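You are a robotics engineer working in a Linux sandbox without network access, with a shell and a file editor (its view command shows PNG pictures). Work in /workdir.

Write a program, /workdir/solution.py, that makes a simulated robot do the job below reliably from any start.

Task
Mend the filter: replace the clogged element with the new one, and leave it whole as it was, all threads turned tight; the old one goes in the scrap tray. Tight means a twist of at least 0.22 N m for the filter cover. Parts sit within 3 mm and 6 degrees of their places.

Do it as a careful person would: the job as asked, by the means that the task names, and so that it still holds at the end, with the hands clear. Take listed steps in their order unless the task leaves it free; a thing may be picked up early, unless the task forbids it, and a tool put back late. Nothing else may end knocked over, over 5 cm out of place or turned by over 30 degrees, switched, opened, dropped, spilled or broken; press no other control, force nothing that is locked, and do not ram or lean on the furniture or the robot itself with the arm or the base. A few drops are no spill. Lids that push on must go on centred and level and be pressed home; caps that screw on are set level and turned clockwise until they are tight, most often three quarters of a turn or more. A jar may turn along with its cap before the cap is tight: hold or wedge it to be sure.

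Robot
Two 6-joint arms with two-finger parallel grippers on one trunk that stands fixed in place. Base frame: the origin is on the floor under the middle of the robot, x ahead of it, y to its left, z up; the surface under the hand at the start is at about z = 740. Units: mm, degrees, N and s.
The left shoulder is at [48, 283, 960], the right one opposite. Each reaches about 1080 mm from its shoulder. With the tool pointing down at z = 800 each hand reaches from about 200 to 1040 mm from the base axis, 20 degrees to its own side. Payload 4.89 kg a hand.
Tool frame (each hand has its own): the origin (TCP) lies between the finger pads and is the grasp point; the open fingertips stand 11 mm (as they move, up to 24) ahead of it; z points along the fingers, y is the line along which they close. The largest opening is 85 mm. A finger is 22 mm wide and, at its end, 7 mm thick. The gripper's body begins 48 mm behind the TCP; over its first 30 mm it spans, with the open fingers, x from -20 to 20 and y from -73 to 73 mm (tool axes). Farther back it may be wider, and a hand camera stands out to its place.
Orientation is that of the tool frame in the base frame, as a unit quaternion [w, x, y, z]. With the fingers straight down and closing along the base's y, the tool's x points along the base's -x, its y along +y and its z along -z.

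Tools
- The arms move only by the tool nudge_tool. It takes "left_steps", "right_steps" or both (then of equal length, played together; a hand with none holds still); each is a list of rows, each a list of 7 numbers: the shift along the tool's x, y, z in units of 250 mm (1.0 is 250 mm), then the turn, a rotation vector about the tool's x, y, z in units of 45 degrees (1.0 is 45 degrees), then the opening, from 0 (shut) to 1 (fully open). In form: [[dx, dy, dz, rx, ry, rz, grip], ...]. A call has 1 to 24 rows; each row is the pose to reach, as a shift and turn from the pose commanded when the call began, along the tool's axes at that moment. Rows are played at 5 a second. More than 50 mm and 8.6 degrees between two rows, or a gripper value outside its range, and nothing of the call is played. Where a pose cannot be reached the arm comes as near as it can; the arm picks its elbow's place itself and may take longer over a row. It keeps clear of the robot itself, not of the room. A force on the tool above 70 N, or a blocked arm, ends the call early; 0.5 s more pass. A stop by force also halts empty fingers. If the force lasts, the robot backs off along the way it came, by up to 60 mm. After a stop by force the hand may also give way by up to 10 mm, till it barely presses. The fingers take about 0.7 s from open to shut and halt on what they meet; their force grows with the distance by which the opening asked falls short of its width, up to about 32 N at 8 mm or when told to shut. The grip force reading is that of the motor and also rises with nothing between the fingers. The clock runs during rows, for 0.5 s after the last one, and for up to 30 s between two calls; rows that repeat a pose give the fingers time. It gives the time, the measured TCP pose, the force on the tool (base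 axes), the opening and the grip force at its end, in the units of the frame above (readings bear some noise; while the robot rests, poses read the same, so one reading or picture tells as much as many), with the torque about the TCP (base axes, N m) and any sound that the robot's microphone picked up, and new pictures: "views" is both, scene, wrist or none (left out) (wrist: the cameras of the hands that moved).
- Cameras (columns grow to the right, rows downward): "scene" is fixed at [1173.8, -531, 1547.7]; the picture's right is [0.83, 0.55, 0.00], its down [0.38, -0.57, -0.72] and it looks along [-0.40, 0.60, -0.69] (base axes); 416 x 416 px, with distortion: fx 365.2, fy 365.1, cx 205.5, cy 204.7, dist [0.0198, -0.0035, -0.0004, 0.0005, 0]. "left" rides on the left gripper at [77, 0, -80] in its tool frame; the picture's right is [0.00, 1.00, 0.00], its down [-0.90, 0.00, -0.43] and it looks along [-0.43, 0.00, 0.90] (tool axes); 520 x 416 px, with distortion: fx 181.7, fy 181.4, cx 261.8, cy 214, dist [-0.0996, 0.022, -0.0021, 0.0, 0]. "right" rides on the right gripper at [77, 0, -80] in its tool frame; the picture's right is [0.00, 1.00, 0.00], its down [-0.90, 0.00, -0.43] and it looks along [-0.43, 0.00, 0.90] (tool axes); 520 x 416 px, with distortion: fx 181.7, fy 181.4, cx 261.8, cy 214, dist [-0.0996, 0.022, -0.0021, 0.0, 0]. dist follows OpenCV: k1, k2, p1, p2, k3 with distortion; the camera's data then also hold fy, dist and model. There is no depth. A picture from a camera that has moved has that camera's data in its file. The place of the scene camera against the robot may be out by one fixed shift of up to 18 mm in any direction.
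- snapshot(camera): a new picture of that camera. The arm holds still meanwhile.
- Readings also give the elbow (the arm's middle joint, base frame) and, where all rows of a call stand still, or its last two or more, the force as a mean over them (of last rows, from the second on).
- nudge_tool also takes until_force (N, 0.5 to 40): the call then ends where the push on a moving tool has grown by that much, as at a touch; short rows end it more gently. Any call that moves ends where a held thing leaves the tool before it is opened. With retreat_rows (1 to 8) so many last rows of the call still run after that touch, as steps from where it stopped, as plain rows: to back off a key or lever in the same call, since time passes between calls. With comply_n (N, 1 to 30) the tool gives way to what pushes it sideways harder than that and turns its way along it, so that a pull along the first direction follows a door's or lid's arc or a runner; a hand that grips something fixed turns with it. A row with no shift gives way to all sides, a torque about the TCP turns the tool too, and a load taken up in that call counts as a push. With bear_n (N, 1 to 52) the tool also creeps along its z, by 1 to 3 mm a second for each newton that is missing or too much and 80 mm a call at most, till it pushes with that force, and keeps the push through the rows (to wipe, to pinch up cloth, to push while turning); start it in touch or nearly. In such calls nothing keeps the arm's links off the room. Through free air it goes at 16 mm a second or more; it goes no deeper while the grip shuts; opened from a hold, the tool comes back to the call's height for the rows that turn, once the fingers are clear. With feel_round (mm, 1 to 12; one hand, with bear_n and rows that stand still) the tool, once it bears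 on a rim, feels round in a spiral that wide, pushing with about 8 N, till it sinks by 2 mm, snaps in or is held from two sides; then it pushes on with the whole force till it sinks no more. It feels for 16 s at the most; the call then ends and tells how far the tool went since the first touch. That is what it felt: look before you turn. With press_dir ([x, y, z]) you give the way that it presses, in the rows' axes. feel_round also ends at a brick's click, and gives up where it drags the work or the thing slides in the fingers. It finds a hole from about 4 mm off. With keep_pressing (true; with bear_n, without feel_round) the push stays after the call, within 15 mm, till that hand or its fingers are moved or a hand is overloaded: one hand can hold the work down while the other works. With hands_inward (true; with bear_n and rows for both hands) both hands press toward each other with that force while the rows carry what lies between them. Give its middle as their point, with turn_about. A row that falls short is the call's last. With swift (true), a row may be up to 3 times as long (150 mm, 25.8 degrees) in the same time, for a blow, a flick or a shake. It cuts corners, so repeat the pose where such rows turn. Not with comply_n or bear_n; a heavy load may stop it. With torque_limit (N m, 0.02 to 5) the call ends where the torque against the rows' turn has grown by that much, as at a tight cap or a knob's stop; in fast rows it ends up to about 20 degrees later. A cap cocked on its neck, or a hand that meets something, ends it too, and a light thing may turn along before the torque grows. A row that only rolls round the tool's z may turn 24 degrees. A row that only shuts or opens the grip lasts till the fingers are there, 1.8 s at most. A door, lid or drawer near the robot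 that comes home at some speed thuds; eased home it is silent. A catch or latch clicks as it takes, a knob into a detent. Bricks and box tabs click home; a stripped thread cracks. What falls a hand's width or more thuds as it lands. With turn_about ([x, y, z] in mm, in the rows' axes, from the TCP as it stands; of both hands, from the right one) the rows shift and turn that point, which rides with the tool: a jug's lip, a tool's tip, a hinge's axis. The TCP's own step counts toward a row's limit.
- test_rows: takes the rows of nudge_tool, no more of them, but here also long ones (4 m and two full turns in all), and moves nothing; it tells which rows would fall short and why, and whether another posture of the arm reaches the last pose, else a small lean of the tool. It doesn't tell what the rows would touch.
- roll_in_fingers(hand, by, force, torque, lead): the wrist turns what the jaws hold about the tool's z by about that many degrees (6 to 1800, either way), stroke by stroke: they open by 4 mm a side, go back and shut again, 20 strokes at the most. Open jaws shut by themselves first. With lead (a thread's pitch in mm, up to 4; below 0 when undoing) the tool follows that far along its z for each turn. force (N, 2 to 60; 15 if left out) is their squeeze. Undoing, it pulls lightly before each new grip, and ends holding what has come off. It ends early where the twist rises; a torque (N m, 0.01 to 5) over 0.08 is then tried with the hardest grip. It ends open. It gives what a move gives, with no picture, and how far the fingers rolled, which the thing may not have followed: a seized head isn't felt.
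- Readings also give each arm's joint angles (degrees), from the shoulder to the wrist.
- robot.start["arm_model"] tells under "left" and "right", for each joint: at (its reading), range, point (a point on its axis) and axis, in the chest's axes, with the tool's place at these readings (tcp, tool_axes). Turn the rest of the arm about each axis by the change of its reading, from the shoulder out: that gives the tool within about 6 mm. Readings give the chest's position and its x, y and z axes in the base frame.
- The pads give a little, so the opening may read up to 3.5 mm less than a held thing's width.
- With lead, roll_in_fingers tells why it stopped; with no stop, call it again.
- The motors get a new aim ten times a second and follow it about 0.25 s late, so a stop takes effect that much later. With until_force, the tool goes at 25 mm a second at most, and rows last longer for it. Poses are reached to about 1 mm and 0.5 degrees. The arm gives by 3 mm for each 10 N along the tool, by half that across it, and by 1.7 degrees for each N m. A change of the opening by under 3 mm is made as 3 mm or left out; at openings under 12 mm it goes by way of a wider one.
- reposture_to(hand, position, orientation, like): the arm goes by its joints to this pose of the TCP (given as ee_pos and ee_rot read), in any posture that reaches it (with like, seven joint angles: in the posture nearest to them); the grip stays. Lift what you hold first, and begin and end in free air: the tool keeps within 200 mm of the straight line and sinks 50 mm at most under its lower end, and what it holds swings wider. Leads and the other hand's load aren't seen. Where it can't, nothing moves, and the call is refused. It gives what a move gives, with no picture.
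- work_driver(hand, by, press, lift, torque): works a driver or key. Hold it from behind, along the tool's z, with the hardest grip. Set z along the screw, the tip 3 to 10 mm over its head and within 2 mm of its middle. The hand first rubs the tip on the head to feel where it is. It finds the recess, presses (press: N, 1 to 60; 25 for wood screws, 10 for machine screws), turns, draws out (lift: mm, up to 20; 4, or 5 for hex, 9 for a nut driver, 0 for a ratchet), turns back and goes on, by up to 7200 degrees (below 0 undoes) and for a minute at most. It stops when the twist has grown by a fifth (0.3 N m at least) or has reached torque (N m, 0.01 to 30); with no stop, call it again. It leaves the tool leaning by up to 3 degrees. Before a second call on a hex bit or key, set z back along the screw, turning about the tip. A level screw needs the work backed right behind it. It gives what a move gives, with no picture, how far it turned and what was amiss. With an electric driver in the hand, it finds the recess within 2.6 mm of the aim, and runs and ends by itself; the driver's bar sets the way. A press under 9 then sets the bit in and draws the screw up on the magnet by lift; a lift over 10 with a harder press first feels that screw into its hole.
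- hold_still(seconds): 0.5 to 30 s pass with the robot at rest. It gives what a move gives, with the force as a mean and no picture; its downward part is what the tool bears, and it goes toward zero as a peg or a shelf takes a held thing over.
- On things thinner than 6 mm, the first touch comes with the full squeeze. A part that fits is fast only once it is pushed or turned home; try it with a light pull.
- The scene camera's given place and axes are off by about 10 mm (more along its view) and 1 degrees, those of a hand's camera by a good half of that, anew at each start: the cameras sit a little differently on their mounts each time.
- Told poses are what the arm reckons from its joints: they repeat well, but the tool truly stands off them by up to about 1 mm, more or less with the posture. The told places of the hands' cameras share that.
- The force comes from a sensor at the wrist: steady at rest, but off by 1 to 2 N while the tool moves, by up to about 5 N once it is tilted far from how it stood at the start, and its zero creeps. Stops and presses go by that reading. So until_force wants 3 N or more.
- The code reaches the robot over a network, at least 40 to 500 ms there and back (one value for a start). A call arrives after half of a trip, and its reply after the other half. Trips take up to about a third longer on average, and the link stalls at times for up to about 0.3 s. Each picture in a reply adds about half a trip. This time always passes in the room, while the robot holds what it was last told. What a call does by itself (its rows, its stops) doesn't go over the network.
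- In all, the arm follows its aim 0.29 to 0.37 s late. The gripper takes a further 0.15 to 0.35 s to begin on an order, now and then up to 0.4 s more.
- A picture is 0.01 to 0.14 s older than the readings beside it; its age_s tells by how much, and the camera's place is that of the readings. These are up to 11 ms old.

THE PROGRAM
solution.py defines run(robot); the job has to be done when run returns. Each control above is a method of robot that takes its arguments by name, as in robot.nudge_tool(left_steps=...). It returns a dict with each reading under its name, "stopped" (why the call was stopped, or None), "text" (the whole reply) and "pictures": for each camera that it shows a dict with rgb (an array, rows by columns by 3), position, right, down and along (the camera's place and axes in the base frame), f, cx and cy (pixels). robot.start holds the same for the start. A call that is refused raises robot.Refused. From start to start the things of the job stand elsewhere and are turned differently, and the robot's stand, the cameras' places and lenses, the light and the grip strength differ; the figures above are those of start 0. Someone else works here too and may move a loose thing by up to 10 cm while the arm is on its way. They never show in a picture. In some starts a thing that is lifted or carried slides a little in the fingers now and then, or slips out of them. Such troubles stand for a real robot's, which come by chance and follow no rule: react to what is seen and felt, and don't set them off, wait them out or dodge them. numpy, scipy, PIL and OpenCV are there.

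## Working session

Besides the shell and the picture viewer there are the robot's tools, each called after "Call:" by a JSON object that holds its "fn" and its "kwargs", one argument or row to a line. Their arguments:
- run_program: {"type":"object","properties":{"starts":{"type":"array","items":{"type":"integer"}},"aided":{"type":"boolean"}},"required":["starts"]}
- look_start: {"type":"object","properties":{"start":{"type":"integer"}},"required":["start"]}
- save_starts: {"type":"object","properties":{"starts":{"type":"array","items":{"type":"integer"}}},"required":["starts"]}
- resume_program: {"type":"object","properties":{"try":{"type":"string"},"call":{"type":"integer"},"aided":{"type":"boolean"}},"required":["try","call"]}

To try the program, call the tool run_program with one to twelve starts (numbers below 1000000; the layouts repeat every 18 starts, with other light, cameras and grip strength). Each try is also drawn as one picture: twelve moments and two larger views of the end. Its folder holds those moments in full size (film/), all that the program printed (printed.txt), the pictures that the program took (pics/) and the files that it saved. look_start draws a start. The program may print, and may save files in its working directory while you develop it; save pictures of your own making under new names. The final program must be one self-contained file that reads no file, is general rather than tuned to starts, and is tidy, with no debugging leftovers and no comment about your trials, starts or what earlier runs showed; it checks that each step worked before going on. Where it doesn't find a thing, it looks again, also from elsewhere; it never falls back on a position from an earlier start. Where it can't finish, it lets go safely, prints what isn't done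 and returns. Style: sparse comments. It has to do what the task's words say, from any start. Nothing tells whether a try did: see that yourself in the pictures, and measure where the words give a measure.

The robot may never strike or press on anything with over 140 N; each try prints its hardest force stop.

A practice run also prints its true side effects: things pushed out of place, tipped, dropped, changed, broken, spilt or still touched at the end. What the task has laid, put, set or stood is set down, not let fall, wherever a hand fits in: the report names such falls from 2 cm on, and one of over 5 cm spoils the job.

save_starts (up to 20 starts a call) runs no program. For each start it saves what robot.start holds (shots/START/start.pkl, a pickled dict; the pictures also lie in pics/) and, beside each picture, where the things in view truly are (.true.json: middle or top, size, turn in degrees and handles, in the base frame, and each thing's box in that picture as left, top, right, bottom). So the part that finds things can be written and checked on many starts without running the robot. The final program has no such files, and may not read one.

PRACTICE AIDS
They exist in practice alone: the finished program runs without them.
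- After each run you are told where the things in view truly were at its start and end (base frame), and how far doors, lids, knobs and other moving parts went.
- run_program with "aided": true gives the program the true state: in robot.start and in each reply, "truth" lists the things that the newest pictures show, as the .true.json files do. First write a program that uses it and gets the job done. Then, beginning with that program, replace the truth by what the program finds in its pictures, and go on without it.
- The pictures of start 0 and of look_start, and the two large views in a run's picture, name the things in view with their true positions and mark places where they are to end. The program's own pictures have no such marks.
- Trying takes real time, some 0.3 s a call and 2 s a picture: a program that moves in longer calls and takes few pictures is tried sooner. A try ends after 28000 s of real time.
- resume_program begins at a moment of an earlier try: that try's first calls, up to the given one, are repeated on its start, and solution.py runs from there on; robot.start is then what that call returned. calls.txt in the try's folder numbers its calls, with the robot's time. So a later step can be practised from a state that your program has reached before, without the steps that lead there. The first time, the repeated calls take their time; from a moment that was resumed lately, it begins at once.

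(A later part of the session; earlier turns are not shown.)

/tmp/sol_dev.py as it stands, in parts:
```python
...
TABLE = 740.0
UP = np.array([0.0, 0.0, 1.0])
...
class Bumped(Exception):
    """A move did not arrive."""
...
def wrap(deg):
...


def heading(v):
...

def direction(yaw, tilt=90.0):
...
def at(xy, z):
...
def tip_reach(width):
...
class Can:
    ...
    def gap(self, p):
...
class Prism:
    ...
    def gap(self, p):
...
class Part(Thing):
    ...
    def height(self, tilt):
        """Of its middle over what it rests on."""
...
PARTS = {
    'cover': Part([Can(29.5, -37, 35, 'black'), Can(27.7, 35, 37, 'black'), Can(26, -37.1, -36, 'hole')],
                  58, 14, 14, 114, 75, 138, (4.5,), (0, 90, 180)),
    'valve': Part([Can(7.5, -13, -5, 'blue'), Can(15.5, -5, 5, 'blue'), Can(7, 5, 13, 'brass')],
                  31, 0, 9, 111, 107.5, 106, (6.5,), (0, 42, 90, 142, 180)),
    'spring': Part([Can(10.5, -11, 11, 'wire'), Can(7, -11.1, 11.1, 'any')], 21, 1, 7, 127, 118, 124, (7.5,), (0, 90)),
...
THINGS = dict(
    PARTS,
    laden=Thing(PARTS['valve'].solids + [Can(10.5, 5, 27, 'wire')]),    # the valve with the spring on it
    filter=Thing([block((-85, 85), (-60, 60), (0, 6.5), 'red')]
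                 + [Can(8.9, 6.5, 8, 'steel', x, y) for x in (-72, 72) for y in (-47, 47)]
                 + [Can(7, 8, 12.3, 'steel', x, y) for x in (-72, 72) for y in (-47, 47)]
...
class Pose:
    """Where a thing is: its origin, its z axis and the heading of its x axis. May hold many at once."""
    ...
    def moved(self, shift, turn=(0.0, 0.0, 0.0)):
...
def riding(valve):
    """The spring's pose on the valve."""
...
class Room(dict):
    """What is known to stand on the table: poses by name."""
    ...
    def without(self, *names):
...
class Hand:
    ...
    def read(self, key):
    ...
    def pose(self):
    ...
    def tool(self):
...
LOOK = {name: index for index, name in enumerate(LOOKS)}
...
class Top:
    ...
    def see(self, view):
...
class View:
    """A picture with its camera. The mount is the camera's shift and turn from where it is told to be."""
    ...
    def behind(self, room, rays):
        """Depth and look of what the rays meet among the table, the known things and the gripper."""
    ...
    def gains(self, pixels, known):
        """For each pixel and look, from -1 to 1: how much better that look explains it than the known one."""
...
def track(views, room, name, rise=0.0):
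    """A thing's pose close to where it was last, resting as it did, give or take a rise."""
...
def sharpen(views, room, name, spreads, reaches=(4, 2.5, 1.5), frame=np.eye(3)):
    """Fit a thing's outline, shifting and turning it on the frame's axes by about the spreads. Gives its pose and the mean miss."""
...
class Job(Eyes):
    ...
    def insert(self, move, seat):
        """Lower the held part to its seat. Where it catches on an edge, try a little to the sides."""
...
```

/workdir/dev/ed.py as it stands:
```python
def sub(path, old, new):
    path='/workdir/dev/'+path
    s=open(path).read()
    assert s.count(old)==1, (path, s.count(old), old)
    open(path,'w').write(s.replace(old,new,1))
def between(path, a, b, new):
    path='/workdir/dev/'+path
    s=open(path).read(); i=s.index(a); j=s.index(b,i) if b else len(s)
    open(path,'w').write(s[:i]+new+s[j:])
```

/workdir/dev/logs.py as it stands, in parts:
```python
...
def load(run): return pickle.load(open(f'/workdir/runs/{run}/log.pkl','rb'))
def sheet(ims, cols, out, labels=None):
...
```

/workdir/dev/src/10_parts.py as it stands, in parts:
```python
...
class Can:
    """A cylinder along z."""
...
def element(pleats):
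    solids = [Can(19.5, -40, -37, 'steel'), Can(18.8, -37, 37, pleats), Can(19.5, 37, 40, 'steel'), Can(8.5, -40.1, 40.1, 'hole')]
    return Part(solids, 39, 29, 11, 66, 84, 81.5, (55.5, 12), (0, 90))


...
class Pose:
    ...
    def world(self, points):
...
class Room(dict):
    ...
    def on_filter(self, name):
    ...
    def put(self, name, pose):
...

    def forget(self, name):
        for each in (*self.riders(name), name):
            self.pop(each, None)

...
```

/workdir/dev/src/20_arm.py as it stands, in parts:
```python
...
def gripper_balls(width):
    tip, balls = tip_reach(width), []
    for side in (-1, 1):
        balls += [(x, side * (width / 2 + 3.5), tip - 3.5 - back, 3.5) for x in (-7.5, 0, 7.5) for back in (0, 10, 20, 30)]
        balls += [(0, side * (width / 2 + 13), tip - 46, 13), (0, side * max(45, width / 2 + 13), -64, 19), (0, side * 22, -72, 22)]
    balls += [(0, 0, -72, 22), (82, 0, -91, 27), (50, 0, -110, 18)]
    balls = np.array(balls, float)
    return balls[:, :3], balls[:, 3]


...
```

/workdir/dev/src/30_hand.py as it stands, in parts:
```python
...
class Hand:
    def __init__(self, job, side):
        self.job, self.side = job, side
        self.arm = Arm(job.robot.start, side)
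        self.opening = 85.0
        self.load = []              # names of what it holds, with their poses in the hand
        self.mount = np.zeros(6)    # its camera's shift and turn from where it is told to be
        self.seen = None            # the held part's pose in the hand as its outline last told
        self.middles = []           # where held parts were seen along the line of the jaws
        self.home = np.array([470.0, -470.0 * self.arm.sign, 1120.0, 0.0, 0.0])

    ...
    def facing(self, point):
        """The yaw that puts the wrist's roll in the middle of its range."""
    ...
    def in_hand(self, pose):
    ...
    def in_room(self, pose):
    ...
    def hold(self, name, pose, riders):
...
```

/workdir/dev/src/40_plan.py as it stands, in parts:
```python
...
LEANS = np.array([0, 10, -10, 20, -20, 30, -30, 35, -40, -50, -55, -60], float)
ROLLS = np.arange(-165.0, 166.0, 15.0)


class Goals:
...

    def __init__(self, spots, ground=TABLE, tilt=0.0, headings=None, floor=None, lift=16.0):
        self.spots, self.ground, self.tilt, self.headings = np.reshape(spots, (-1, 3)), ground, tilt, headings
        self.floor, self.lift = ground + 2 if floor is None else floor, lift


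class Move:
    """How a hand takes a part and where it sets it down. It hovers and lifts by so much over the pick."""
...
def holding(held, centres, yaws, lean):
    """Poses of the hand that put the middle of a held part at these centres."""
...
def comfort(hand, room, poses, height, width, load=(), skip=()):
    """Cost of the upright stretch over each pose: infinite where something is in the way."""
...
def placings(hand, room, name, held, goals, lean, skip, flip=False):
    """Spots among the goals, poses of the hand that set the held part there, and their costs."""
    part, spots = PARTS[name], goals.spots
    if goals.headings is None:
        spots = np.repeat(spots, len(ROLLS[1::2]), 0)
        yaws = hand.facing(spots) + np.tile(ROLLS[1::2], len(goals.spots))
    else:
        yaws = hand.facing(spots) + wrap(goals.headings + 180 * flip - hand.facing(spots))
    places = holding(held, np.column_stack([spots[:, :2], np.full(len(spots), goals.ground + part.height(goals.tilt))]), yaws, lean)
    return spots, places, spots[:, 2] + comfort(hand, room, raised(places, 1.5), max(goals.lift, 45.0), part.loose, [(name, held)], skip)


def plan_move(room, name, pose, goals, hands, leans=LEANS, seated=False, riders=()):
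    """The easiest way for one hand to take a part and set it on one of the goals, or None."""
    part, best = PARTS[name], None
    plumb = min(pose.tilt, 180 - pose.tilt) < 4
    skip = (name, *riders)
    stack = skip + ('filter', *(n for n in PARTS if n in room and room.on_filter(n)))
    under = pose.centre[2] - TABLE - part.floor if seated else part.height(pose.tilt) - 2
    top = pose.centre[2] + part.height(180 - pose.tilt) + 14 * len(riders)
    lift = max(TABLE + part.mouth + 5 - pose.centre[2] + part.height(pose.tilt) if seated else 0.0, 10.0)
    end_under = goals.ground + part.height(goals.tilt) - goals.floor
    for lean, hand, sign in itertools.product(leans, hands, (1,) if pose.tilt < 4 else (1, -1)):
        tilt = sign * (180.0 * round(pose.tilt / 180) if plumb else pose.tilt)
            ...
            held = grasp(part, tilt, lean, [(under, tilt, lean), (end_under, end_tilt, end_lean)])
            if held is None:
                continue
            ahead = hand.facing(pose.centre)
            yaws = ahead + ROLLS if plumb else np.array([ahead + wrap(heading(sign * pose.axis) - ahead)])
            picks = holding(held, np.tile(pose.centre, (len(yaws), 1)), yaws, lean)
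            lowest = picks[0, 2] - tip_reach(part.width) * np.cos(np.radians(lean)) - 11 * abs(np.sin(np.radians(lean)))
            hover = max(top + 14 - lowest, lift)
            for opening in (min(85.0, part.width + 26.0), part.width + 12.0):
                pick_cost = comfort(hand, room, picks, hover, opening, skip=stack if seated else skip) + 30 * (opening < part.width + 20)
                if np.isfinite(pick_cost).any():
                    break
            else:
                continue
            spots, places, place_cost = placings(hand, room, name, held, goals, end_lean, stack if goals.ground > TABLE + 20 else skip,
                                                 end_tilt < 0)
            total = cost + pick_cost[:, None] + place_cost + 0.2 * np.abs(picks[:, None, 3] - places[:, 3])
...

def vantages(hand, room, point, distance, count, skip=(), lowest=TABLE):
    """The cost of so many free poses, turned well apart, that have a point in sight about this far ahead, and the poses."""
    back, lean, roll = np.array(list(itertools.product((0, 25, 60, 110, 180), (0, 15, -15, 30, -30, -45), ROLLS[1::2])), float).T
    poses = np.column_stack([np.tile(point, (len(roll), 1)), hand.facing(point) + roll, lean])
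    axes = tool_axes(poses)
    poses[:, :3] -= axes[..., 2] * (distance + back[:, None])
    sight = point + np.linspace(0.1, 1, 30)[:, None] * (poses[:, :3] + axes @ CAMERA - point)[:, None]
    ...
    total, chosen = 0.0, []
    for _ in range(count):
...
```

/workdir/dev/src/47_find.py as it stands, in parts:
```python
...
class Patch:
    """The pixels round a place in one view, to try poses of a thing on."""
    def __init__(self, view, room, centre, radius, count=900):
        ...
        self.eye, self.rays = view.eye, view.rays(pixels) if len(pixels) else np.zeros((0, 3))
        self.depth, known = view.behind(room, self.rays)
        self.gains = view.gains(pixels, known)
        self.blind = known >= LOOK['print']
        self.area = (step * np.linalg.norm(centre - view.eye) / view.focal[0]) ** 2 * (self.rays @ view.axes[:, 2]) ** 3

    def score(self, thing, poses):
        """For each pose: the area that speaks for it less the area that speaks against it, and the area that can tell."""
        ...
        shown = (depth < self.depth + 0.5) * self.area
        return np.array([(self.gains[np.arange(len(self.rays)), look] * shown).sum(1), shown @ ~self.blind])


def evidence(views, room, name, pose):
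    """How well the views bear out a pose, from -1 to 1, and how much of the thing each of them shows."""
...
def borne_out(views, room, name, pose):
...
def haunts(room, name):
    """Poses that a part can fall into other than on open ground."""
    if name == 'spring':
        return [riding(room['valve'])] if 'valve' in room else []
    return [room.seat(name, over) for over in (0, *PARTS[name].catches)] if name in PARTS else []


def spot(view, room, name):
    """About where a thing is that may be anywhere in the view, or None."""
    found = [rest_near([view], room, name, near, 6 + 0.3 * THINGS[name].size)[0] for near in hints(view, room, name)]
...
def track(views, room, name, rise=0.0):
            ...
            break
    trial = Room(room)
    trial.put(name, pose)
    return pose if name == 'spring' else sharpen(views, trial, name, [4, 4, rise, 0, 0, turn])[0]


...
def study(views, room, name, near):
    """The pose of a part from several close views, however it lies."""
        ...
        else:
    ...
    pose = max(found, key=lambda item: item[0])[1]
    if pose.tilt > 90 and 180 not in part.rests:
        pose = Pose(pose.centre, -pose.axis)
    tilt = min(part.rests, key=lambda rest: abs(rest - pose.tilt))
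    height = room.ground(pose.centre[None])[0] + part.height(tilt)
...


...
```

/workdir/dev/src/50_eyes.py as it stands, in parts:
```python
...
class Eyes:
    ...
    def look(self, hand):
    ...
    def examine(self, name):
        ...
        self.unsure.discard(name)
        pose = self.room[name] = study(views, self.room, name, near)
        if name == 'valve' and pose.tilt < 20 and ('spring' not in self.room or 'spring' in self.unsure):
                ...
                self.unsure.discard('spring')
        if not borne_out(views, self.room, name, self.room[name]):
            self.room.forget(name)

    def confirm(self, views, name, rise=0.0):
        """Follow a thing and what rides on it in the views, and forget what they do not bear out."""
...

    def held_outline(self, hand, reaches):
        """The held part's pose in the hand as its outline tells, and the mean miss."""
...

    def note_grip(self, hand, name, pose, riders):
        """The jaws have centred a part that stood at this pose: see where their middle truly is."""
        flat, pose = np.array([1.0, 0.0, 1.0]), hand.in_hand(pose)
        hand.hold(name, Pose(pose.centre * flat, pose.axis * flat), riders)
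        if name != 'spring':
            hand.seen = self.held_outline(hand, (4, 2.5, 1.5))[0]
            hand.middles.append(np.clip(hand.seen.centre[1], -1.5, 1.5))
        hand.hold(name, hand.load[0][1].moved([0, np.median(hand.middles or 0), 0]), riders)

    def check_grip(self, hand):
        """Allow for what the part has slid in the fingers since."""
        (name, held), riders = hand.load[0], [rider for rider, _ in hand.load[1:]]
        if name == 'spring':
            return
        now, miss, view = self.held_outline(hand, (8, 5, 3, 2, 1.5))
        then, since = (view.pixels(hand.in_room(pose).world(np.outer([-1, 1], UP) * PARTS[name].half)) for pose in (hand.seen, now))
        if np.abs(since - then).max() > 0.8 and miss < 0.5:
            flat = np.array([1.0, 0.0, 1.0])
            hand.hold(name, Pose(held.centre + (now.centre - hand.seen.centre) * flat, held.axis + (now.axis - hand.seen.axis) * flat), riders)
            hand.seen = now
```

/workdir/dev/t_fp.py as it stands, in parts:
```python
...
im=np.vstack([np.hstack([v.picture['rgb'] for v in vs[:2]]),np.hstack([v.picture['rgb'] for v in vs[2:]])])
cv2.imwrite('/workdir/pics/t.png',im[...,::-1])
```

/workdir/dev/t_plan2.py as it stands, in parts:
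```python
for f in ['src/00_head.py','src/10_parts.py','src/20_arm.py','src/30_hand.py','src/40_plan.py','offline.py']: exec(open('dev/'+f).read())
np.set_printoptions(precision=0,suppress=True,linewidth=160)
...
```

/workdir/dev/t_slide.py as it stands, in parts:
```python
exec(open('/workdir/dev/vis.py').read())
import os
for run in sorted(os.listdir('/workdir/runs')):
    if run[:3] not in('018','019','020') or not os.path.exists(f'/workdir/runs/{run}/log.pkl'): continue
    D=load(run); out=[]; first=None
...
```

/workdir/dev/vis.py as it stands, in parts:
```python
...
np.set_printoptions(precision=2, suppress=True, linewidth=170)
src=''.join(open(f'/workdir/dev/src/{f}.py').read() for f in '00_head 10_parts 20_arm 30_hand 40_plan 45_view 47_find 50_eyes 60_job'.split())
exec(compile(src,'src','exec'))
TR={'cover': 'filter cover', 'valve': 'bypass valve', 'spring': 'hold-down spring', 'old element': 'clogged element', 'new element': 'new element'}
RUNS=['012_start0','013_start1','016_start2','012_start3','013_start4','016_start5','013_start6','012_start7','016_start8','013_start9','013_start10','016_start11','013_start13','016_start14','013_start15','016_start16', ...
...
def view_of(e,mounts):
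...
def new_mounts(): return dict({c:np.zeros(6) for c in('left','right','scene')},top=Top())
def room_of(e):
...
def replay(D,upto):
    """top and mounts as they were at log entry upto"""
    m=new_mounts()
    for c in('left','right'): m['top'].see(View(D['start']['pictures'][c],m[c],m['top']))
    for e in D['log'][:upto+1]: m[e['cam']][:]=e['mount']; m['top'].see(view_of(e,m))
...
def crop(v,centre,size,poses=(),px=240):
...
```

```bash
cd /workdir; awk '/install valve/{p=1} p' runs/020_start9/trace.txt | cut -c1-200 | head -80
```

```text
  481 install valve
  481   take valve right pick [ 728.9 -160.7  773.1   25.4    0. ] place [819.8 -39.7 871.1  17.5   0. ] tilt 0.0 cost 4
  486     look #32 right [ 728.5 -160.6  817.1   25.3   -0.1]
  486       confirm valve: valve: [ 728.8 -160.5  753. ] t0 off [-0.2  0.5 -0. ] true t0 q 0.95 0.40 rider 0.52
  496       look #33 right [ 728.7 -160.2  773.1   25.3    0.1]
  496       note_grip valve: held [ 0.1 -0.7 20.1] pitch -0.1 w 32.0 true [ 0.1 -0.8 20.1] t0
  502   insert  right pick [ 728.9 -160.7  773.1   25.4    0. ] place [819.8 -39.7 871.1  17.5   0. ] tilt 0.0 cost 4
  504       look #34 right [819.7 -39.2 884.3  17.8  -0.2]
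  504       check_grip : held [ 0.5 -0.7 19.3] pitch 0.2 w 32.0 true [ 0.8 -0.6 20.3] t0
  527       sink : True at [819.5 -39.  873.9  17.9   0.1] f [0.1 0.4 0.1]
  533 check 
  538   look #35 right [ 819.9  -39.7  909.  -102.5   -0. ]
  545   look #36 right [819.6 -39.5 908.1  17.6   0.2]
  545     confirm valve: valve: [819.5 -39.3 851.9] t0 off [-0.5  0.7  0.9] true t0 q 0.92 0.40 rider 0.53
  545 install cover
  545   take cover right pick [ 940.4 -250.5  796.4   17.3    0. ] place [819.9 -39.9 873.4  17.5   0. ] tilt 0.0 cost 2
  552     look #37 right [ 940.2 -250.6  846.6   17.4    0. ]
  552       confirm cover: cover: [ 943.1 -247.5  777.1] t0 off [2.1 2.5 0.1] true t0 q 0.83 0.94
  564       look #38 right [ 942.9 -247.3  796.3   17.1   -0.2]
  564       note_grip cover: held [-0.2 -0.6 19.2] pitch 0.2 w 60.1 true [ 3.2 -0.6 19.3] t0
  571   insert  right pick [ 940.4 -250.5  796.4   17.3    0. ] place [819.9 -39.9 873.4  17.5   0. ] tilt 0.0 cost 2
  572       look #39 right [820.1 -40.2 939.5  17.6  -0. ]
  572       check_grip : held [-0.2 -0.6 19.2] pitch 0.2 w 60.1 true [ 3.5 -0.7 19.5] t0
  587       sink : False at [819.7 -39.3 878.3  17.6  -0.2] f [-0.1  0.3  1.3]
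  590       look #40 right [819.7 -39.3 879.3  17.1  -0.2]
  590       check_grip : held [ 0.6 -0.6 18.6] pitch -2.3 w 60.1 true [ 3.  -0.9 19.3] t1
  606       sink : False at [819.  -39.  876.4  17.5   2.6] f [ 1.8 -1.2  1.7]
  609       look #41 right [818.5 -39.8 877.3  17.5   2. ]
  609       check_grip : held [ 0.6 -0.6 18.6] pitch -2.3 w 60.1 true [ 3.4 -0.4 19.2] t3
  624       sink : False at [820.6 -38.9 874.4  17.5   2.5] f [0.5 0.4 2.4]
  627       look #42 right [820.7 -39.2 875.1  17.5   2.7]
  627       check_grip : held [ 0.6 -0.6 18.6] pitch -2.3 w 59.5 true [ 2.7 -0.2 19. ] t2
  636       sink : False at [819.  -37.9 876.4  17.5   2.4] f [ 3.2 -3.5  0.5]
  638       look #43 right [819.3 -38.9 876.8  17.4   2.4]
  638       check_grip : held [ 0.6 -0.6 18.6] pitch -2.3 w 59.5 true [ 3.3 -0.5 19.7] t4
  655       sink : False at [819.8 -39.5 874.9  17.5   2.6] f [0.6 0.5 0.4]
  658       look #44 right [820.  -40.8 876.6  17.5   1.9]
  658       check_grip : held [ 0.6 -0.6 18.6] pitch -2.3 w 59.5 true [ 2.9 -0.7 19.5] t3
  665       sink : False at [817.7 -40.  876.9  17.5   2.3] f [ 1.  -0.2  2.4]
  668       look #45 right [817.7 -40.2 878.   17.5   2.2]
  668       check_grip : held [ 1.1 -0.6 18.5] pitch -1.5 w 59.5 true [ 2.6 -0.3 19.9] t3
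  685       sink : True at [822.5 -38.4 874.   17.5   1.1] f [ 1.   2.3 -1.1]
  686   screw_on 
  699       grip_cover : w 59.5 force [ 0.2 -0.3  0.1] at [820.2 -39.6 870.9 167.9  -0.4]
  709       turn_cover : 255 False f [0.8 2.9 4. ] T 0.05
  723       grip_cover : w 59.5 force [-0.1  0.4  2.2] at [820.  -39.6 871.3 152.2   0. ]
  733       turn_cover : 255 False f [-0.6  3.   2.8] T 0.06
  746       grip_cover : w 59.5 force [-0.1  0.1  0. ] at [819.9 -40.  870.2 137.9  -0.1]
  754       turn_cover : 255 False f [-0.5  1.7  0.2] T 0.03
  767       grip_cover : w 59.5 force [-1.5 -0.8  0. ] at [820.  -39.8 870.1 152.9   0.1]
  776       turn_cover : 255 False f [-1.9  1.7  0.4] T 0.06
  788       grip_cover : w 59.5 force [-0.5 -0.1  0.1] at [819.6 -39.3 871.  137.4  -0.3]
  791       turn_cover : 46 True f [ 0.5  0.4 -0.4] T -0.28
  791     pull_tight 
  792         turn_cover : 1 False f [ 0.9  0.3 -0.1] T 0.31
  794         turn_cover : 2 False f [ 0.5  0.  -0.4] T 0.34
  797         turn_cover : 3 False f [ 0.8  0.2 -0.3] T 0.38
  799       True twist 0.37
  802 check 
  806   look #46 right [819.6 -39.8 915.6  17.2   0.3]
  812   look #47 right [ 819.8  -39.9  915.  -102.    -0.1]
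  812     confirm cover: cover: [820.  -39.8 847.3] t0 off [ 0.   0.2 -0.7] true t0 q 0.71 0.90
```

```bash
cd /workdir; cat > dev/t_v.py <<'E'
exec(open('/workdir/dev/vis.py').read())
ims=[];labs=[]
D=load('020_start9'); 
for i in (14,37,38,39,40,41):
    m=replay(D,i); e=D['log'][i]; v=view_of(e,m); t=e['truth']['filter cover']; c=np.array(t['centre'],float)
    R=room_of(e)
    if not e['load']:
        p=track([v],R,'cover'); print(i,R['cover'].centre-c,p.centre-c)
        for r in ((4,2.5,1.5),(6,4,2.5,1.5),(3,2,1.5)):
            q,miss=sharpen([v],Room(R,cover=Pose(c)),'cover',[4,4,0,0,0,0],r); print('  from truth',q.centre-c,miss)
            q,miss=sharpen([v],Room(R,cover=p),'cover',[4,4,0,0,0,0],r); print('  from track',q.centre-c,miss)
    else: p=Pose(c)
    v.picture=dict(v.picture,rgb=(255*(v.picture['rgb']/255.)**0.6).astype(np.uint8))
    ims.append(crop(v,c+15*UP,62,[('cover',p)],px=420)); labs.append(f'#{i}')
sheet(ims,3,'/workdir/pics/t.png',labs)
E
python dev/t_v.py
```

```text
14 [-0.72 -0.3   0.1 ] [-0.55 -0.47  0.1 ]
  from truth [-0.57 -0.48 -0.  ] 0.4544444440363359
  from track [-0.65 -0.48  0.1 ] 0.463110983752099
  from truth [-0.58 -0.48 -0.  ] 0.4523026283985589
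  from track [-0.65 -0.49  0.1 ] 0.46586718180828246
  from truth [-0.62 -0.48 -0.  ] 0.4546572251426001
  from track [-0.64 -0.49  0.1 ] 0.46439404665106915
37 [-0.55 -0.47  0.1 ] [2.11 2.49 0.1 ]
  from truth [-0.89 -0.13 -0.  ] 0.3160613363009324
  from track [1.97 2.42 0.1 ] 0.474126640548316
  from truth [-0.88 -0.13 -0.  ] 0.31989118405985145
  from track [-0.86 -0.11  0.1 ] 0.32561561505310194
  from truth [-0.89 -0.13 -0.  ] 0.3101441403706517
  from track [2.15 2.54 0.1 ] 0.4388773428631706
```

View /workdir/pics/t.png

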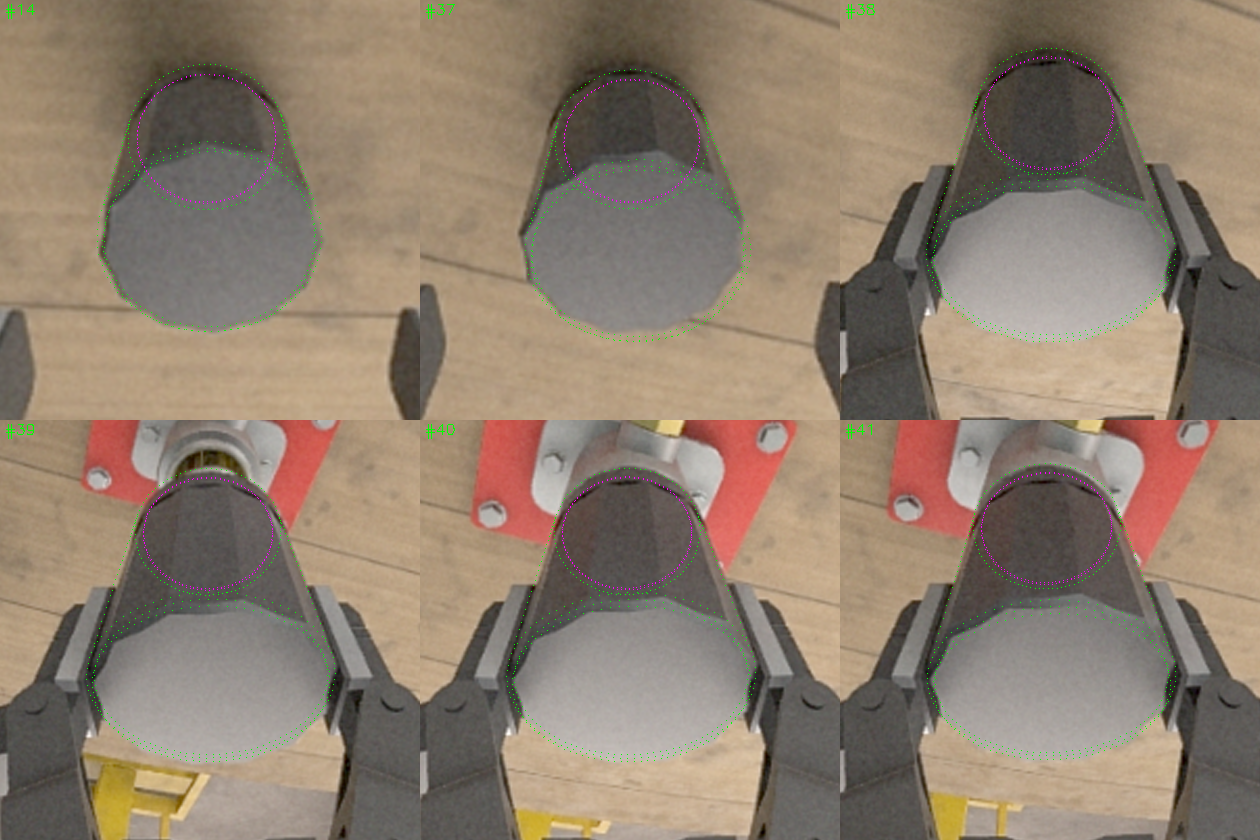

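```bash
cd /workdir; cp -r dev/src /tmp/src_v1; cat > /tmp/e.py <<'E'
import sys; sys.path.insert(0,'/workdir/dev')
from ed import *
sub('src/10_parts.py', "Can(8.5, -40.1, 40.1, 'hole')]", "Can(8.5, -40.1, 40.1, pleats)]")
sub('src/20_arm.py', """        balls += [(0, side * (width / 2 + 13), tip - 46, 13),""", """        balls += [(x, side * (width / 2 + 10.5), tip - 13 - back, 5) for x in (-4, 4) for back in (0, 10, 20)]
        balls += [(0, side * (width / 2 + 13), tip - 46, 13),""")
sub('src/47_find.py', """        self.depth, known = view.behind(room, self.rays)
        self.gains = view.gains(pixels, known)
        self.blind = known >= LOOK['print']
""", """        self.depth, self.known = view.behind(room, self.rays)
        self.gains = view.gains(pixels, self.known)
""")
sub('src/47_find.py', """        return np.array([(self.gains[np.arange(len(self.rays)), look] * shown).sum(1), shown @ ~self.blind])
""", """        telling = (self.known < LOOK['print']) & (look != self.known)
        return np.array([(self.gains[np.arange(len(self.rays)), look] * shown).sum(1), (shown * telling).sum(1)])
""")
sub('src/47_find.py', """    trial = Room(room)
    trial.put(name, pose)
    return pose if name == 'spring' else sharpen(views, trial, name, [4, 4, rise, 0, 0, turn])[0]
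""", """    if name == 'spring':
        return pose
    starts = [(pose, (4, 2.5, 1.5)), (pose, (7, 4, 2.5, 1.5))]
    starts += [(room[name], (4, 2.5, 1.5))] * bool(np.linalg.norm(pose.centre - room[name].centre) < 6)
    fits = [sharpen(views, room.having(name, start), name, [4, 4, rise, 0, 0, turn], reaches) for start, reaches in starts]
    return min(fits, key=lambda fit: fit[1])[0]
""")
sub('src/10_parts.py', """    def forget(self, name):""", """    def having(self, name, pose):
        room = Room(self)
        room.put(name, pose)
        return room

    def forget(self, name):""")
E
python /tmp/e.py; cat > dev/t_track2.py <<'E'
import sys,os
SRC=sys.argv[1]
exec(open('/workdir/dev/vis.py').read().replace("/workdir/dev/src/",SRC+"/"))
res={}
for run in sorted(os.listdir('/workdir/runs')):
    if run[:3] not in('018','019','020') or not os.path.exists(f'/workdir/runs/{run}/log.pkl'): continue
    D=load(run); m=new_mounts()
    for c in('left','right'): m['top'].see(View(D['start']['pictures'][c],m[c],m['top']))
    last=None
    for i,e in enumerate(D['log']):
        m[e['cam']][:]=e['mount']; v=view_of(e,m); m['top'].see(v)
        if '/take ' not in e['tag']: continue
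        n=e['tag'].split('/take ')[1].split('/')[0]; t=e['truth'].get(TR[n]); R=room_of(e)
        if not t or t['tilt'] not in(0,180) or n=='spring': continue
        c=np.array(t['centre'],float); ax=v.tool.frame
        if not e['load']:
            if n not in R or np.linalg.norm(R[n].centre-c)>8 or R[n].tilt>1: continue
            p=track([v],R,n); q=evidence([v],R.having(n,p) if hasattr(R,'having') else R,n,p)
            res.setdefault((n,'hover',R.on_filter(n)),[]).append([*((p.centre-c)@ax)[:2],*q]); last=n
        elif last==n:
            for nn,cc,aa in e['load']: R[nn]=Pose(v.tool.world(cc),ax@aa)
            p,miss=sharpen([v],R,n,[3,3,0,0,0,0],(7,4,2.5,1.5))
            res.setdefault((n,'held',R.on_filter(n)),[]).append([*((p.centre-c)@ax)[:2],miss,0])
for k,a in sorted(res.items()):
    a=np.array(a); print(k,len(a),'mean',a.mean(0),'sd',a.std(0)[:2],'max',np.abs(a).max(0)[:3],'min',a.min(0)[2:])
E
python dev/t_track2.py /tmp/src_v1 > /tmp/o1 & python dev/t_track2.py /workdir/dev/src > /tmp/o2; wait; cat /tmp/o1; echo; cat /tmp/o2
```

```text
Traceback (most recent call last):
  File "/workdir/dev/t_track2.py", line 13, in <module>
    n=e['tag'].split('/take ')[1].split('/')[0]; t=e['truth'].get(TR[n]); R=room_of(e)
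                                                                  ~~^^^
KeyError: 'cover left'
Traceback (most recent call last):
  File "/workdir/dev/t_track2.py", line 13, in <module>
    n=e['tag'].split('/take ')[1].split('/')[0]; t=e['truth'].get(TR[n]); R=room_of(e)
                                                                  ~~^^^
KeyError: 'cover left'
```

```bash
cd /workdir; sed -i "s#n=e\['tag'\].split('/take ')\[1\].split('/')\[0\];#n=e['tag'].split('/take ')[1].split('/')[0].replace(' left','').replace(' right','');#" dev/t_track2.py; python dev/t_track2.py /tmp/src_v1 > /tmp/o1 & python dev/t_track2.py /workdir/dev/src > /tmp/o2; wait; cat /tmp/o1; echo; cat /tmp/o2
```

```text
('cover', 'held', np.False_) 14 mean [ 0.1  -0.15  0.4   0.  ] sd [0.57 0.52] max [1.22 1.07 0.5 ] min [0.32 0.  ]
('cover', 'held', np.True_) 14 mean [ 0.35 -0.02  0.53  0.  ] sd [0.58 0.64] max [1.96 1.18 0.6 ] min [0.42 0.  ]
('cover', 'hover', np.False_) 14 mean [-0.15  0.29  0.86  0.96] sd [0.93 0.72] max [2.76 1.75 0.94] min [0.62 0.94]
('cover', 'hover', np.True_) 18 mean [ 0.35 -0.07  0.71  0.9 ] sd [0.5  0.54] max [1.29 0.95 0.75] min [0.67 0.89]
('new element', 'held', np.False_) 21 mean [-0.88 -0.18  0.58  0.  ] sd [0.44 0.63] max [1.63 1.22 0.63] min [0.52 0.  ]
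('new element', 'held', np.True_) 1 mean [-1.88  0.89  0.48  0.  ] sd [0. 0.] max [1.88 0.89 0.48] min [0.48 0.  ]
('new element', 'hover', np.False_) 26 mean [-0.35  0.22  0.83  0.8 ] sd [0.55 0.66] max [1.33 1.28 0.87] min [0.8  0.77]
('new element', 'hover', np.True_) 1 mean [-0.77  1.38  0.38  0.18] sd [0. 0.] max [0.77 1.38 0.38] min [0.38 0.18]
('old element', 'held', np.True_) 17 mean [-0.68  0.1   0.6   0.  ] sd [0.68 0.6 ] max [1.83 1.22 0.7 ] min [0.49 0.  ]
('old element', 'hover', np.True_) 18 mean [0.17 0.41 0.5  0.2 ] sd [0.42 0.66] max [0.87 1.97 0.71] min [0.29 0.17]
('valve', 'held', np.False_) 23 mean [-0.62 -0.21  0.39  0.  ] sd [2.06 0.52] max [9.44 1.03 0.69] min [0.26 0.  ]
('valve', 'held', np.True_) 16 mean [1.18 0.59 0.44 0.  ] sd [1.45 0.76] max [3.46 2.28 0.6 ] min [0.27 0.  ]
('valve', 'hover', np.False_) 18 mean [-0.31 -0.1   0.95  0.44] sd [0.7  0.54] max [1.37 0.99 0.98] min [0.77 0.37]
('valve', 'hover', np.True_) 17 mean [-0.1  -0.    0.97  0.39] sd [1.03 0.46] max [3.49 0.9  0.99] min [0.89 0.36]

('cover', 'held', np.False_) 14 mean [ 0.1  -0.15  0.4   0.  ] sd [0.57 0.52] max [1.22 1.07 0.5 ] min [0.32 0.  ]
('cover', 'held', np.True_) 14 mean [ 0.35 -0.02  0.53  0.  ] sd [0.58 0.64] max [1.96 1.18 0.6 ] min [0.42 0.  ]
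('cover', 'hover', np.False_) 14 mean [0.13 0.17 0.85 0.97] sd [0.63 0.6 ] max [1.19 1.59 0.94] min [0.62 0.94]
('cover', 'hover', np.True_) 18 mean [ 0.35 -0.07  0.71  0.9 ] sd [0.5  0.54] max [1.29 0.97 0.75] min [0.67 0.89]
('new element', 'held', np.False_) 21 mean [-0.88 -0.18  0.58  0.  ] sd [0.44 0.63] max [1.63 1.22 0.63] min [0.52 0.  ]
('new element', 'held', np.True_) 1 mean [-1.88  0.89  0.48  0.  ] sd [0. 0.] max [1.88 0.89 0.48] min [0.48 0.  ]
('new element', 'hover', np.False_) 26 mean [-0.36  0.25  0.82  0.8 ] sd [0.54 0.67] max [1.34 1.32 0.85] min [0.79 0.77]
('new element', 'hover', np.True_) 1 mean [-0.79  1.38  0.5   0.1 ] sd [0. 0.] max [0.79 1.38 0.5 ] min [0.5 0.1]
('old element', 'held', np.True_) 17 mean [-0.68  0.1   0.6   0.  ] sd [0.68 0.6 ] max [1.83 1.22 0.7 ] min [0.49 0.  ]
('old element', 'hover', np.True_) 18 mean [0.18 0.41 0.6  0.15] sd [0.42 0.65] max [0.86 1.97 0.83] min [0.32 0.1 ]
('valve', 'held', np.False_) 23 mean [-0.62 -0.21  0.39  0.  ] sd [2.06 0.52] max [9.44 1.03 0.69] min [0.26 0.  ]
('valve', 'held', np.True_) 16 mean [1.18 0.59 0.44 0.  ] sd [1.45 0.76] max [3.46 2.28 0.6 ] min [0.27 0.  ]
('valve', 'hover', np.False_) 18 mean [-0.31 -0.1   0.95  0.44] sd [0.7  0.55] max [1.39 0.99 0.99] min [0.77 0.37]
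('valve', 'hover', np.True_) 17 mean [-0.12 -0.03  0.96  0.39] sd [1.06 0.47] max [3.71 0.89 0.99] min [0.85 0.37]
```

```bash
cd /workdir; cat > /tmp/e.py <<'E'
import sys; sys.path.insert(0,'/workdir/dev')
from ed import *
# planning
sub('src/40_plan.py', "floor=None, lift=16.0):", "floor=None, lift=45.0):")
sub('src/40_plan.py', """def plan_move(room, name, pose, goals, hands, leans=LEANS, seated=False, riders=()):
    \"\"\"The easiest way for one hand to take a part and set it on one of the goals, or None.\"\"\"
    part, best = PARTS[name], None
""", """def plan_move(room, name, pose, goals, hands, leans, seated, riders, whim):
    \"\"\"The easiest way for one hand to take a part and set it on one of the goals, or None. Whim blurs the costs, to try other ways.\"\"\"
    part, best = PARTS[name], None
""")
between('src/40_plan.py', "            for opening in (min(85.0, part.width + 26.0), part.width + 12.0):", "\n\ndef vantages", """            openings = (min(85.0, part.width + 26.0), part.width + 12.0)
            pick_costs = np.array([comfort(hand, room, picks, hover, opening, skip=stack if seated else skip) for opening in openings])
            pick_costs += [[0.0], [25.0]] + whim * (np.random.rand() + np.random.rand(*pick_costs.shape))
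            if not np.isfinite(pick_costs).any():
                continue
            spots, places, place_cost = placings(hand, room, name, held, goals, end_lean, stack if goals.ground > TABLE + 20 else skip,
                                                 end_tilt < 0)
            place_cost += whim * np.random.rand(len(places))
            total = cost + pick_costs[..., None] + place_cost + 0.2 * np.abs(picks[:, None, 3] - places[:, 3])
            k, i, j = np.unravel_index(np.argmin(total), total.shape)
            if np.isfinite(total[k, i, j]) and (best is None or total[k, i, j] < best.cost):
                best = Move(total[k, i, j], hand, held, openings[k], picks[i], hover, lift, goals, spots[j], places[j])
    return best


def plan_stroke(room, name, hands):
    \"\"\"How the shut fingers can roll a part toward free room: the hand and its poses before and after, or None.\"\"\"
    part, pose, found = PARTS[name], room[name], []
    ways = heading(pose.axis) + (np.array([90.0, 270.0]) if 20 < pose.tilt < 160 else np.arange(0.0, 360.0, 45.0))
    ahead = pose.centre + STROKE * direction(ways)
    way = ways[np.argmax(np.minimum(room.gap(ahead, (name,)), 50) - 0.2 * np.linalg.norm(ahead - room['filter'].centre, axis=1))]
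    skin = pose.world(part.corners)
    top = at(skin[skin[:, 2] > skin[:, 2].max() - 0.3].mean(0), pose.centre[2] + part.height(180 - pose.tilt))
    for hand, lean in itertools.product(hands, LEANS):
        yaws = hand.facing(top) + wrap(way + np.arange(0.0, 360.0, 30.0) - hand.facing(top))
        edge = Pose([10.0 * np.sign(lean), 0.0, tip_reach(0.0)])
        starts, ends = (holding(edge, np.tile(top + by * direction(way), (len(yaws), 1)), yaws, lean) for by in (0.0, STROKE))
        costs = 1.5 * abs(lean) + sum(comfort(hand, room, poses, 35.0, 0.0, skip=(name,)) for poses in (starts, ends))
        found += [(cost, hand, start, end) for cost, start, end in zip(costs, starts, ends) if np.isfinite(cost)]
    return min(found, key=lambda item: item[0])[1:] if found else None
""")
sub('src/40_plan.py', "ROLLS = np.arange(-165.0, 166.0, 15.0)\n", "ROLLS = np.arange(-165.0, 166.0, 15.0)\nSTROKE = 18.0\n")
sub('src/40_plan.py', "max(goals.lift, 45.0), part.loose", "max(goals.lift, 45.0), part.loose")

# finding
sub('src/47_find.py', """    if pose.tilt > 90 and 180 not in part.rests:
        pose = Pose(pose.centre, -pose.axis)
""", """    ends = [pose, Pose(pose.centre, -pose.axis)]
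    pose = max(ends, key=lambda end: evidence(views, room, name, end)[0] if 180 in part.rests else -end.tilt)
""")
sub('src/47_find.py', """    trial = Room(room)

    def apply(values):
        trial.update(room)
        trial.put(name, room[name].moved(frame @ values[:3], frame @ values[3:]))
""", """    trial = Room(room)

    def apply(values):
        trial.update(room.having(name, room[name].moved(frame @ values[:3], frame @ values[3:])))
""")

# eyes
between('src/50_eyes.py', "        pose = self.room[name] = study(views", "        if not borne_out(views, self.room, name, self.room[name]):\n            self.room.forget(name)\n\n    def confirm", """        pose = self.room[name] = study(views, self.room.without(*self.unsure), name, near)
        spring = None if 'spring' in self.unsure else self.room.get('spring')
        if name == 'valve' and (spring is None or np.linalg.norm(spring.centre - pose.centre) < 30):
            trial = Room(self.room, valve=Pose(pose.centre), spring=riding(Pose(pose.centre)))
            trial.put(name, track(views, trial, name, 2.0))
            if min(evidence(views, trial, each, trial[each])[0] for each in ('valve', 'spring')) > 0.33:
                self.room.update(trial)
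                self.unsure.discard('spring')
""")
between('src/50_eyes.py', "    def held_outline(", None, """    def note_grip(self, hand, name, pose, riders):
        \"\"\"The jaws have centred a part that stood at this pose: see where their middle truly is.\"\"\"
        flat, pose = np.array([1.0, 0.0, 1.0]), hand.in_hand(pose)
        hand.hold(name, Pose(pose.centre * flat, pose.axis * flat), riders)
        if name != 'spring':
            room = Room(self.room, **{each: hand.in_room(held) for each, held in hand.load})
            seen = sharpen([self.look(hand)], room, name, [1.2, 1.5, 5, 0, 4, 0], frame=hand.axes)[0]
            hand.middles.append(np.clip(hand.in_hand(seen).centre[1], -1.5, 1.5))
        hand.hold(name, hand.load[0][1].moved([0, np.median(hand.middles or 0), 0]), riders)

    def check_grip(self, hand):
        \"\"\"Look whether the held part has slid or swung in the fingers.\"\"\"
        name, held, *riders = *hand.load[0], *(rider for rider, _ in hand.load[1:])
        slides, swings = np.array(list(itertools.product(np.arange(0.0, 37.0, 2.0), (0, 5, -5, 10, -10, 16, -16, 24, -24)))).T
        turns = Rotation.from_rotvec(np.outer(swings, [0, 1, 0]), degrees=True)
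        centres, axes = turns.apply(held.centre) - np.outer(slides, hand.axes[2]), turns.apply(held.axis)
        view, thing = self.look(hand), THINGS['laden' if riders else name]
        patch = Patch(view, self.room, hand.tool.world(centres.mean(0)), thing.size + 25, 4000)
        scores, areas = patch.score(thing, Pose(hand.tool.world(centres), axes @ hand.axes.T))
        best = np.argmax(scores)
        if scores[best] - scores[0] > 0.12 * areas[0] and (slides[best] > 4 or abs(swings[best]) > 5):
            hand.hold(name, Pose(centres[best], axes[best]), riders)
            raise Bumped(f'the {name} has slid in the fingers')
""")
sub('src/30_hand.py', "        self.seen = None            # the held part's pose in the hand as its outline last told\n", "")
E
python /tmp/e.py; cat > dev/t_slide2.py <<'E'
exec(open('/workdir/dev/vis.py').read())
import os
for run in sorted(os.listdir('/workdir/runs')):
    if run[:3] not in sys.argv[1:] or not os.path.exists(f'/workdir/runs/{run}/log.pkl'): continue
    D=load(run); m=new_mounts(); out=[]
    for c in('left','right'): m['top'].see(View(D['start']['pictures'][c],m[c],m['top']))
    for i,e in enumerate(D['log']):
        m[e['cam']][:]=e['mount']; view=view_of(e,m); m['top'].see(view)
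        if not e['load'] or e['tag'].split('/')[-1].startswith('note'): continue
        R=room_of(e); name,c,a=e['load'][0]; held=Pose(c,a); A=view.tool.frame
        slides, swings = np.array(list(itertools.product(np.arange(0.0, 37.0, 2.0), (0, 5, -5, 10, -10, 16, -16, 24, -24)))).T
        turns = Rotation.from_rotvec(np.outer(swings, [0, 1, 0]), degrees=True)
        centres, axes = turns.apply(held.centre) - np.outer(slides, A[2]), turns.apply(held.axis)
        thing = THINGS['laden' if len(e['load'])>1 else name]
        patch = Patch(view, R, view.tool.world(centres.mean(0)), thing.size + 25, 4000)
        scores, areas = patch.score(thing, Pose(view.tool.world(centres), axes @ A.T))
        b=np.argmax(scores)
        out.append(f'#{i} {name[:3]} {slides[b]:.0f},{swings[b]:.0f} {(scores[b]-scores[0])/areas[0]:.2f}')
    print(run,' | '.join(out))
E
python dev/t_slide2.py 018 019 > /tmp/o1 & python dev/t_slide2.py 020; wait; cat /tmp/o1
```

```text
020_start12 #46 old 0,5 0.04 | #62 new 0,0 0.00 | #63 new 0,-5 0.04 | #64 new 2,0 0.01 | #125 val 0,-5 0.08
020_start13 #26 old 0,0 0.00 | #31 new 0,0 0.00 | #32 new 2,-5 0.04 | #37 val 0,5 0.01 | #42 cov 28,-5 0.31
020_start14 #26 old 2,-5 0.04 | #31 new 0,0 0.00 | #39 val 0,0 0.00 | #47 cov 0,0 0.00
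020_start15 #20 old 0,-5 0.05 | #28 new 0,0 0.00 | #29 new 0,-5 0.03 | #30 new 0,0 0.00 | #59 val 0,0 0.00 | #71 cov 0,0 0.00
020_start16 #20 old 2,-5 0.01 | #25 new 0,0 0.00 | #26 new 2,-5 0.04 | #53 new 0,0 0.00 | #54 new 0,-5 0.05 | #55 new 0,-5 0.00 | #66 val 0,0 0.00
020_start9 #20 old 0,-5 0.01 | #28 new 0,0 0.00 | #29 new 0,-5 0.04 | #34 val 0,0 0.00 | #39 cov 0,5 0.00 | #40 cov 0,5 0.03 | #41 cov 2,0 0.02 | #42 cov 0,5 0.03 | #43 cov 2,0 0.01 | #44 cov 2,0 0.01 | #45 cov 2,0 0.02
018_start0 #20 old 2,-5 0.00 | #25 new 0,0 0.00 | #30 val 0,0 0.00 | #35 cov 0,0 0.00
018_start1 #20 old 0,-5 0.04 | #25 new 0,0 0.00 | #30 val 0,5 0.02 | #35 cov 0,0 0.00
018_start3 #20 old 0,-5 0.01 | #28 new 0,0 0.00 | #33 val 0,0 0.00 | #34 val 0,5 0.01 | #35 val 0,0 0.00 | #36 val 0,0 0.00 | #37 val 0,0 0.00 | #42 cov 0,0 0.00
018_start4 #20 old 0,0 0.00 | #28 new 2,0 0.01 | #33 val 2,10 0.13 | #38 cov 0,0 0.00
019_start10 #26 old 0,-5 0.01 | #48 new 0,0 0.00 | #49 new 0,-5 0.04 | #50 new 0,-5 0.02 | #55 val 0,5 0.02 | #60 cov 0,0 0.00
019_start11 #20 old 0,-5 0.03 | #25 new 0,-5 0.01 | #30 val 0,5 0.01 | #35 cov 0,0 0.00
019_start2 #20 old 0,0 0.00 | #25 new 0,0 0.00 | #30 val 0,0 0.00 | #35 cov 0,0 0.00
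019_start5 #20 old 0,-5 0.01 | #25 new 0,0 0.00 | #26 new 0,-5 0.05 | #31 val 0,0 0.00 | #36 cov 0,0 0.00
019_start6 #20 old 2,0 0.00 | #25 new 0,-5 0.00 | #30 val 0,5 0.01 | #35 cov 0,0 0.00
019_start7 #20 old 0,-5 0.01 | #39 new 0,0 0.00 | #44 val 0,0 0.00 | #49 cov 0,0 0.00
019_start8 #20 old 0,0 0.00 | #25 new 0,0 0.00 | #30 val 0,5 0.01 | #35 cov 0,0 0.00
019_start9 
```

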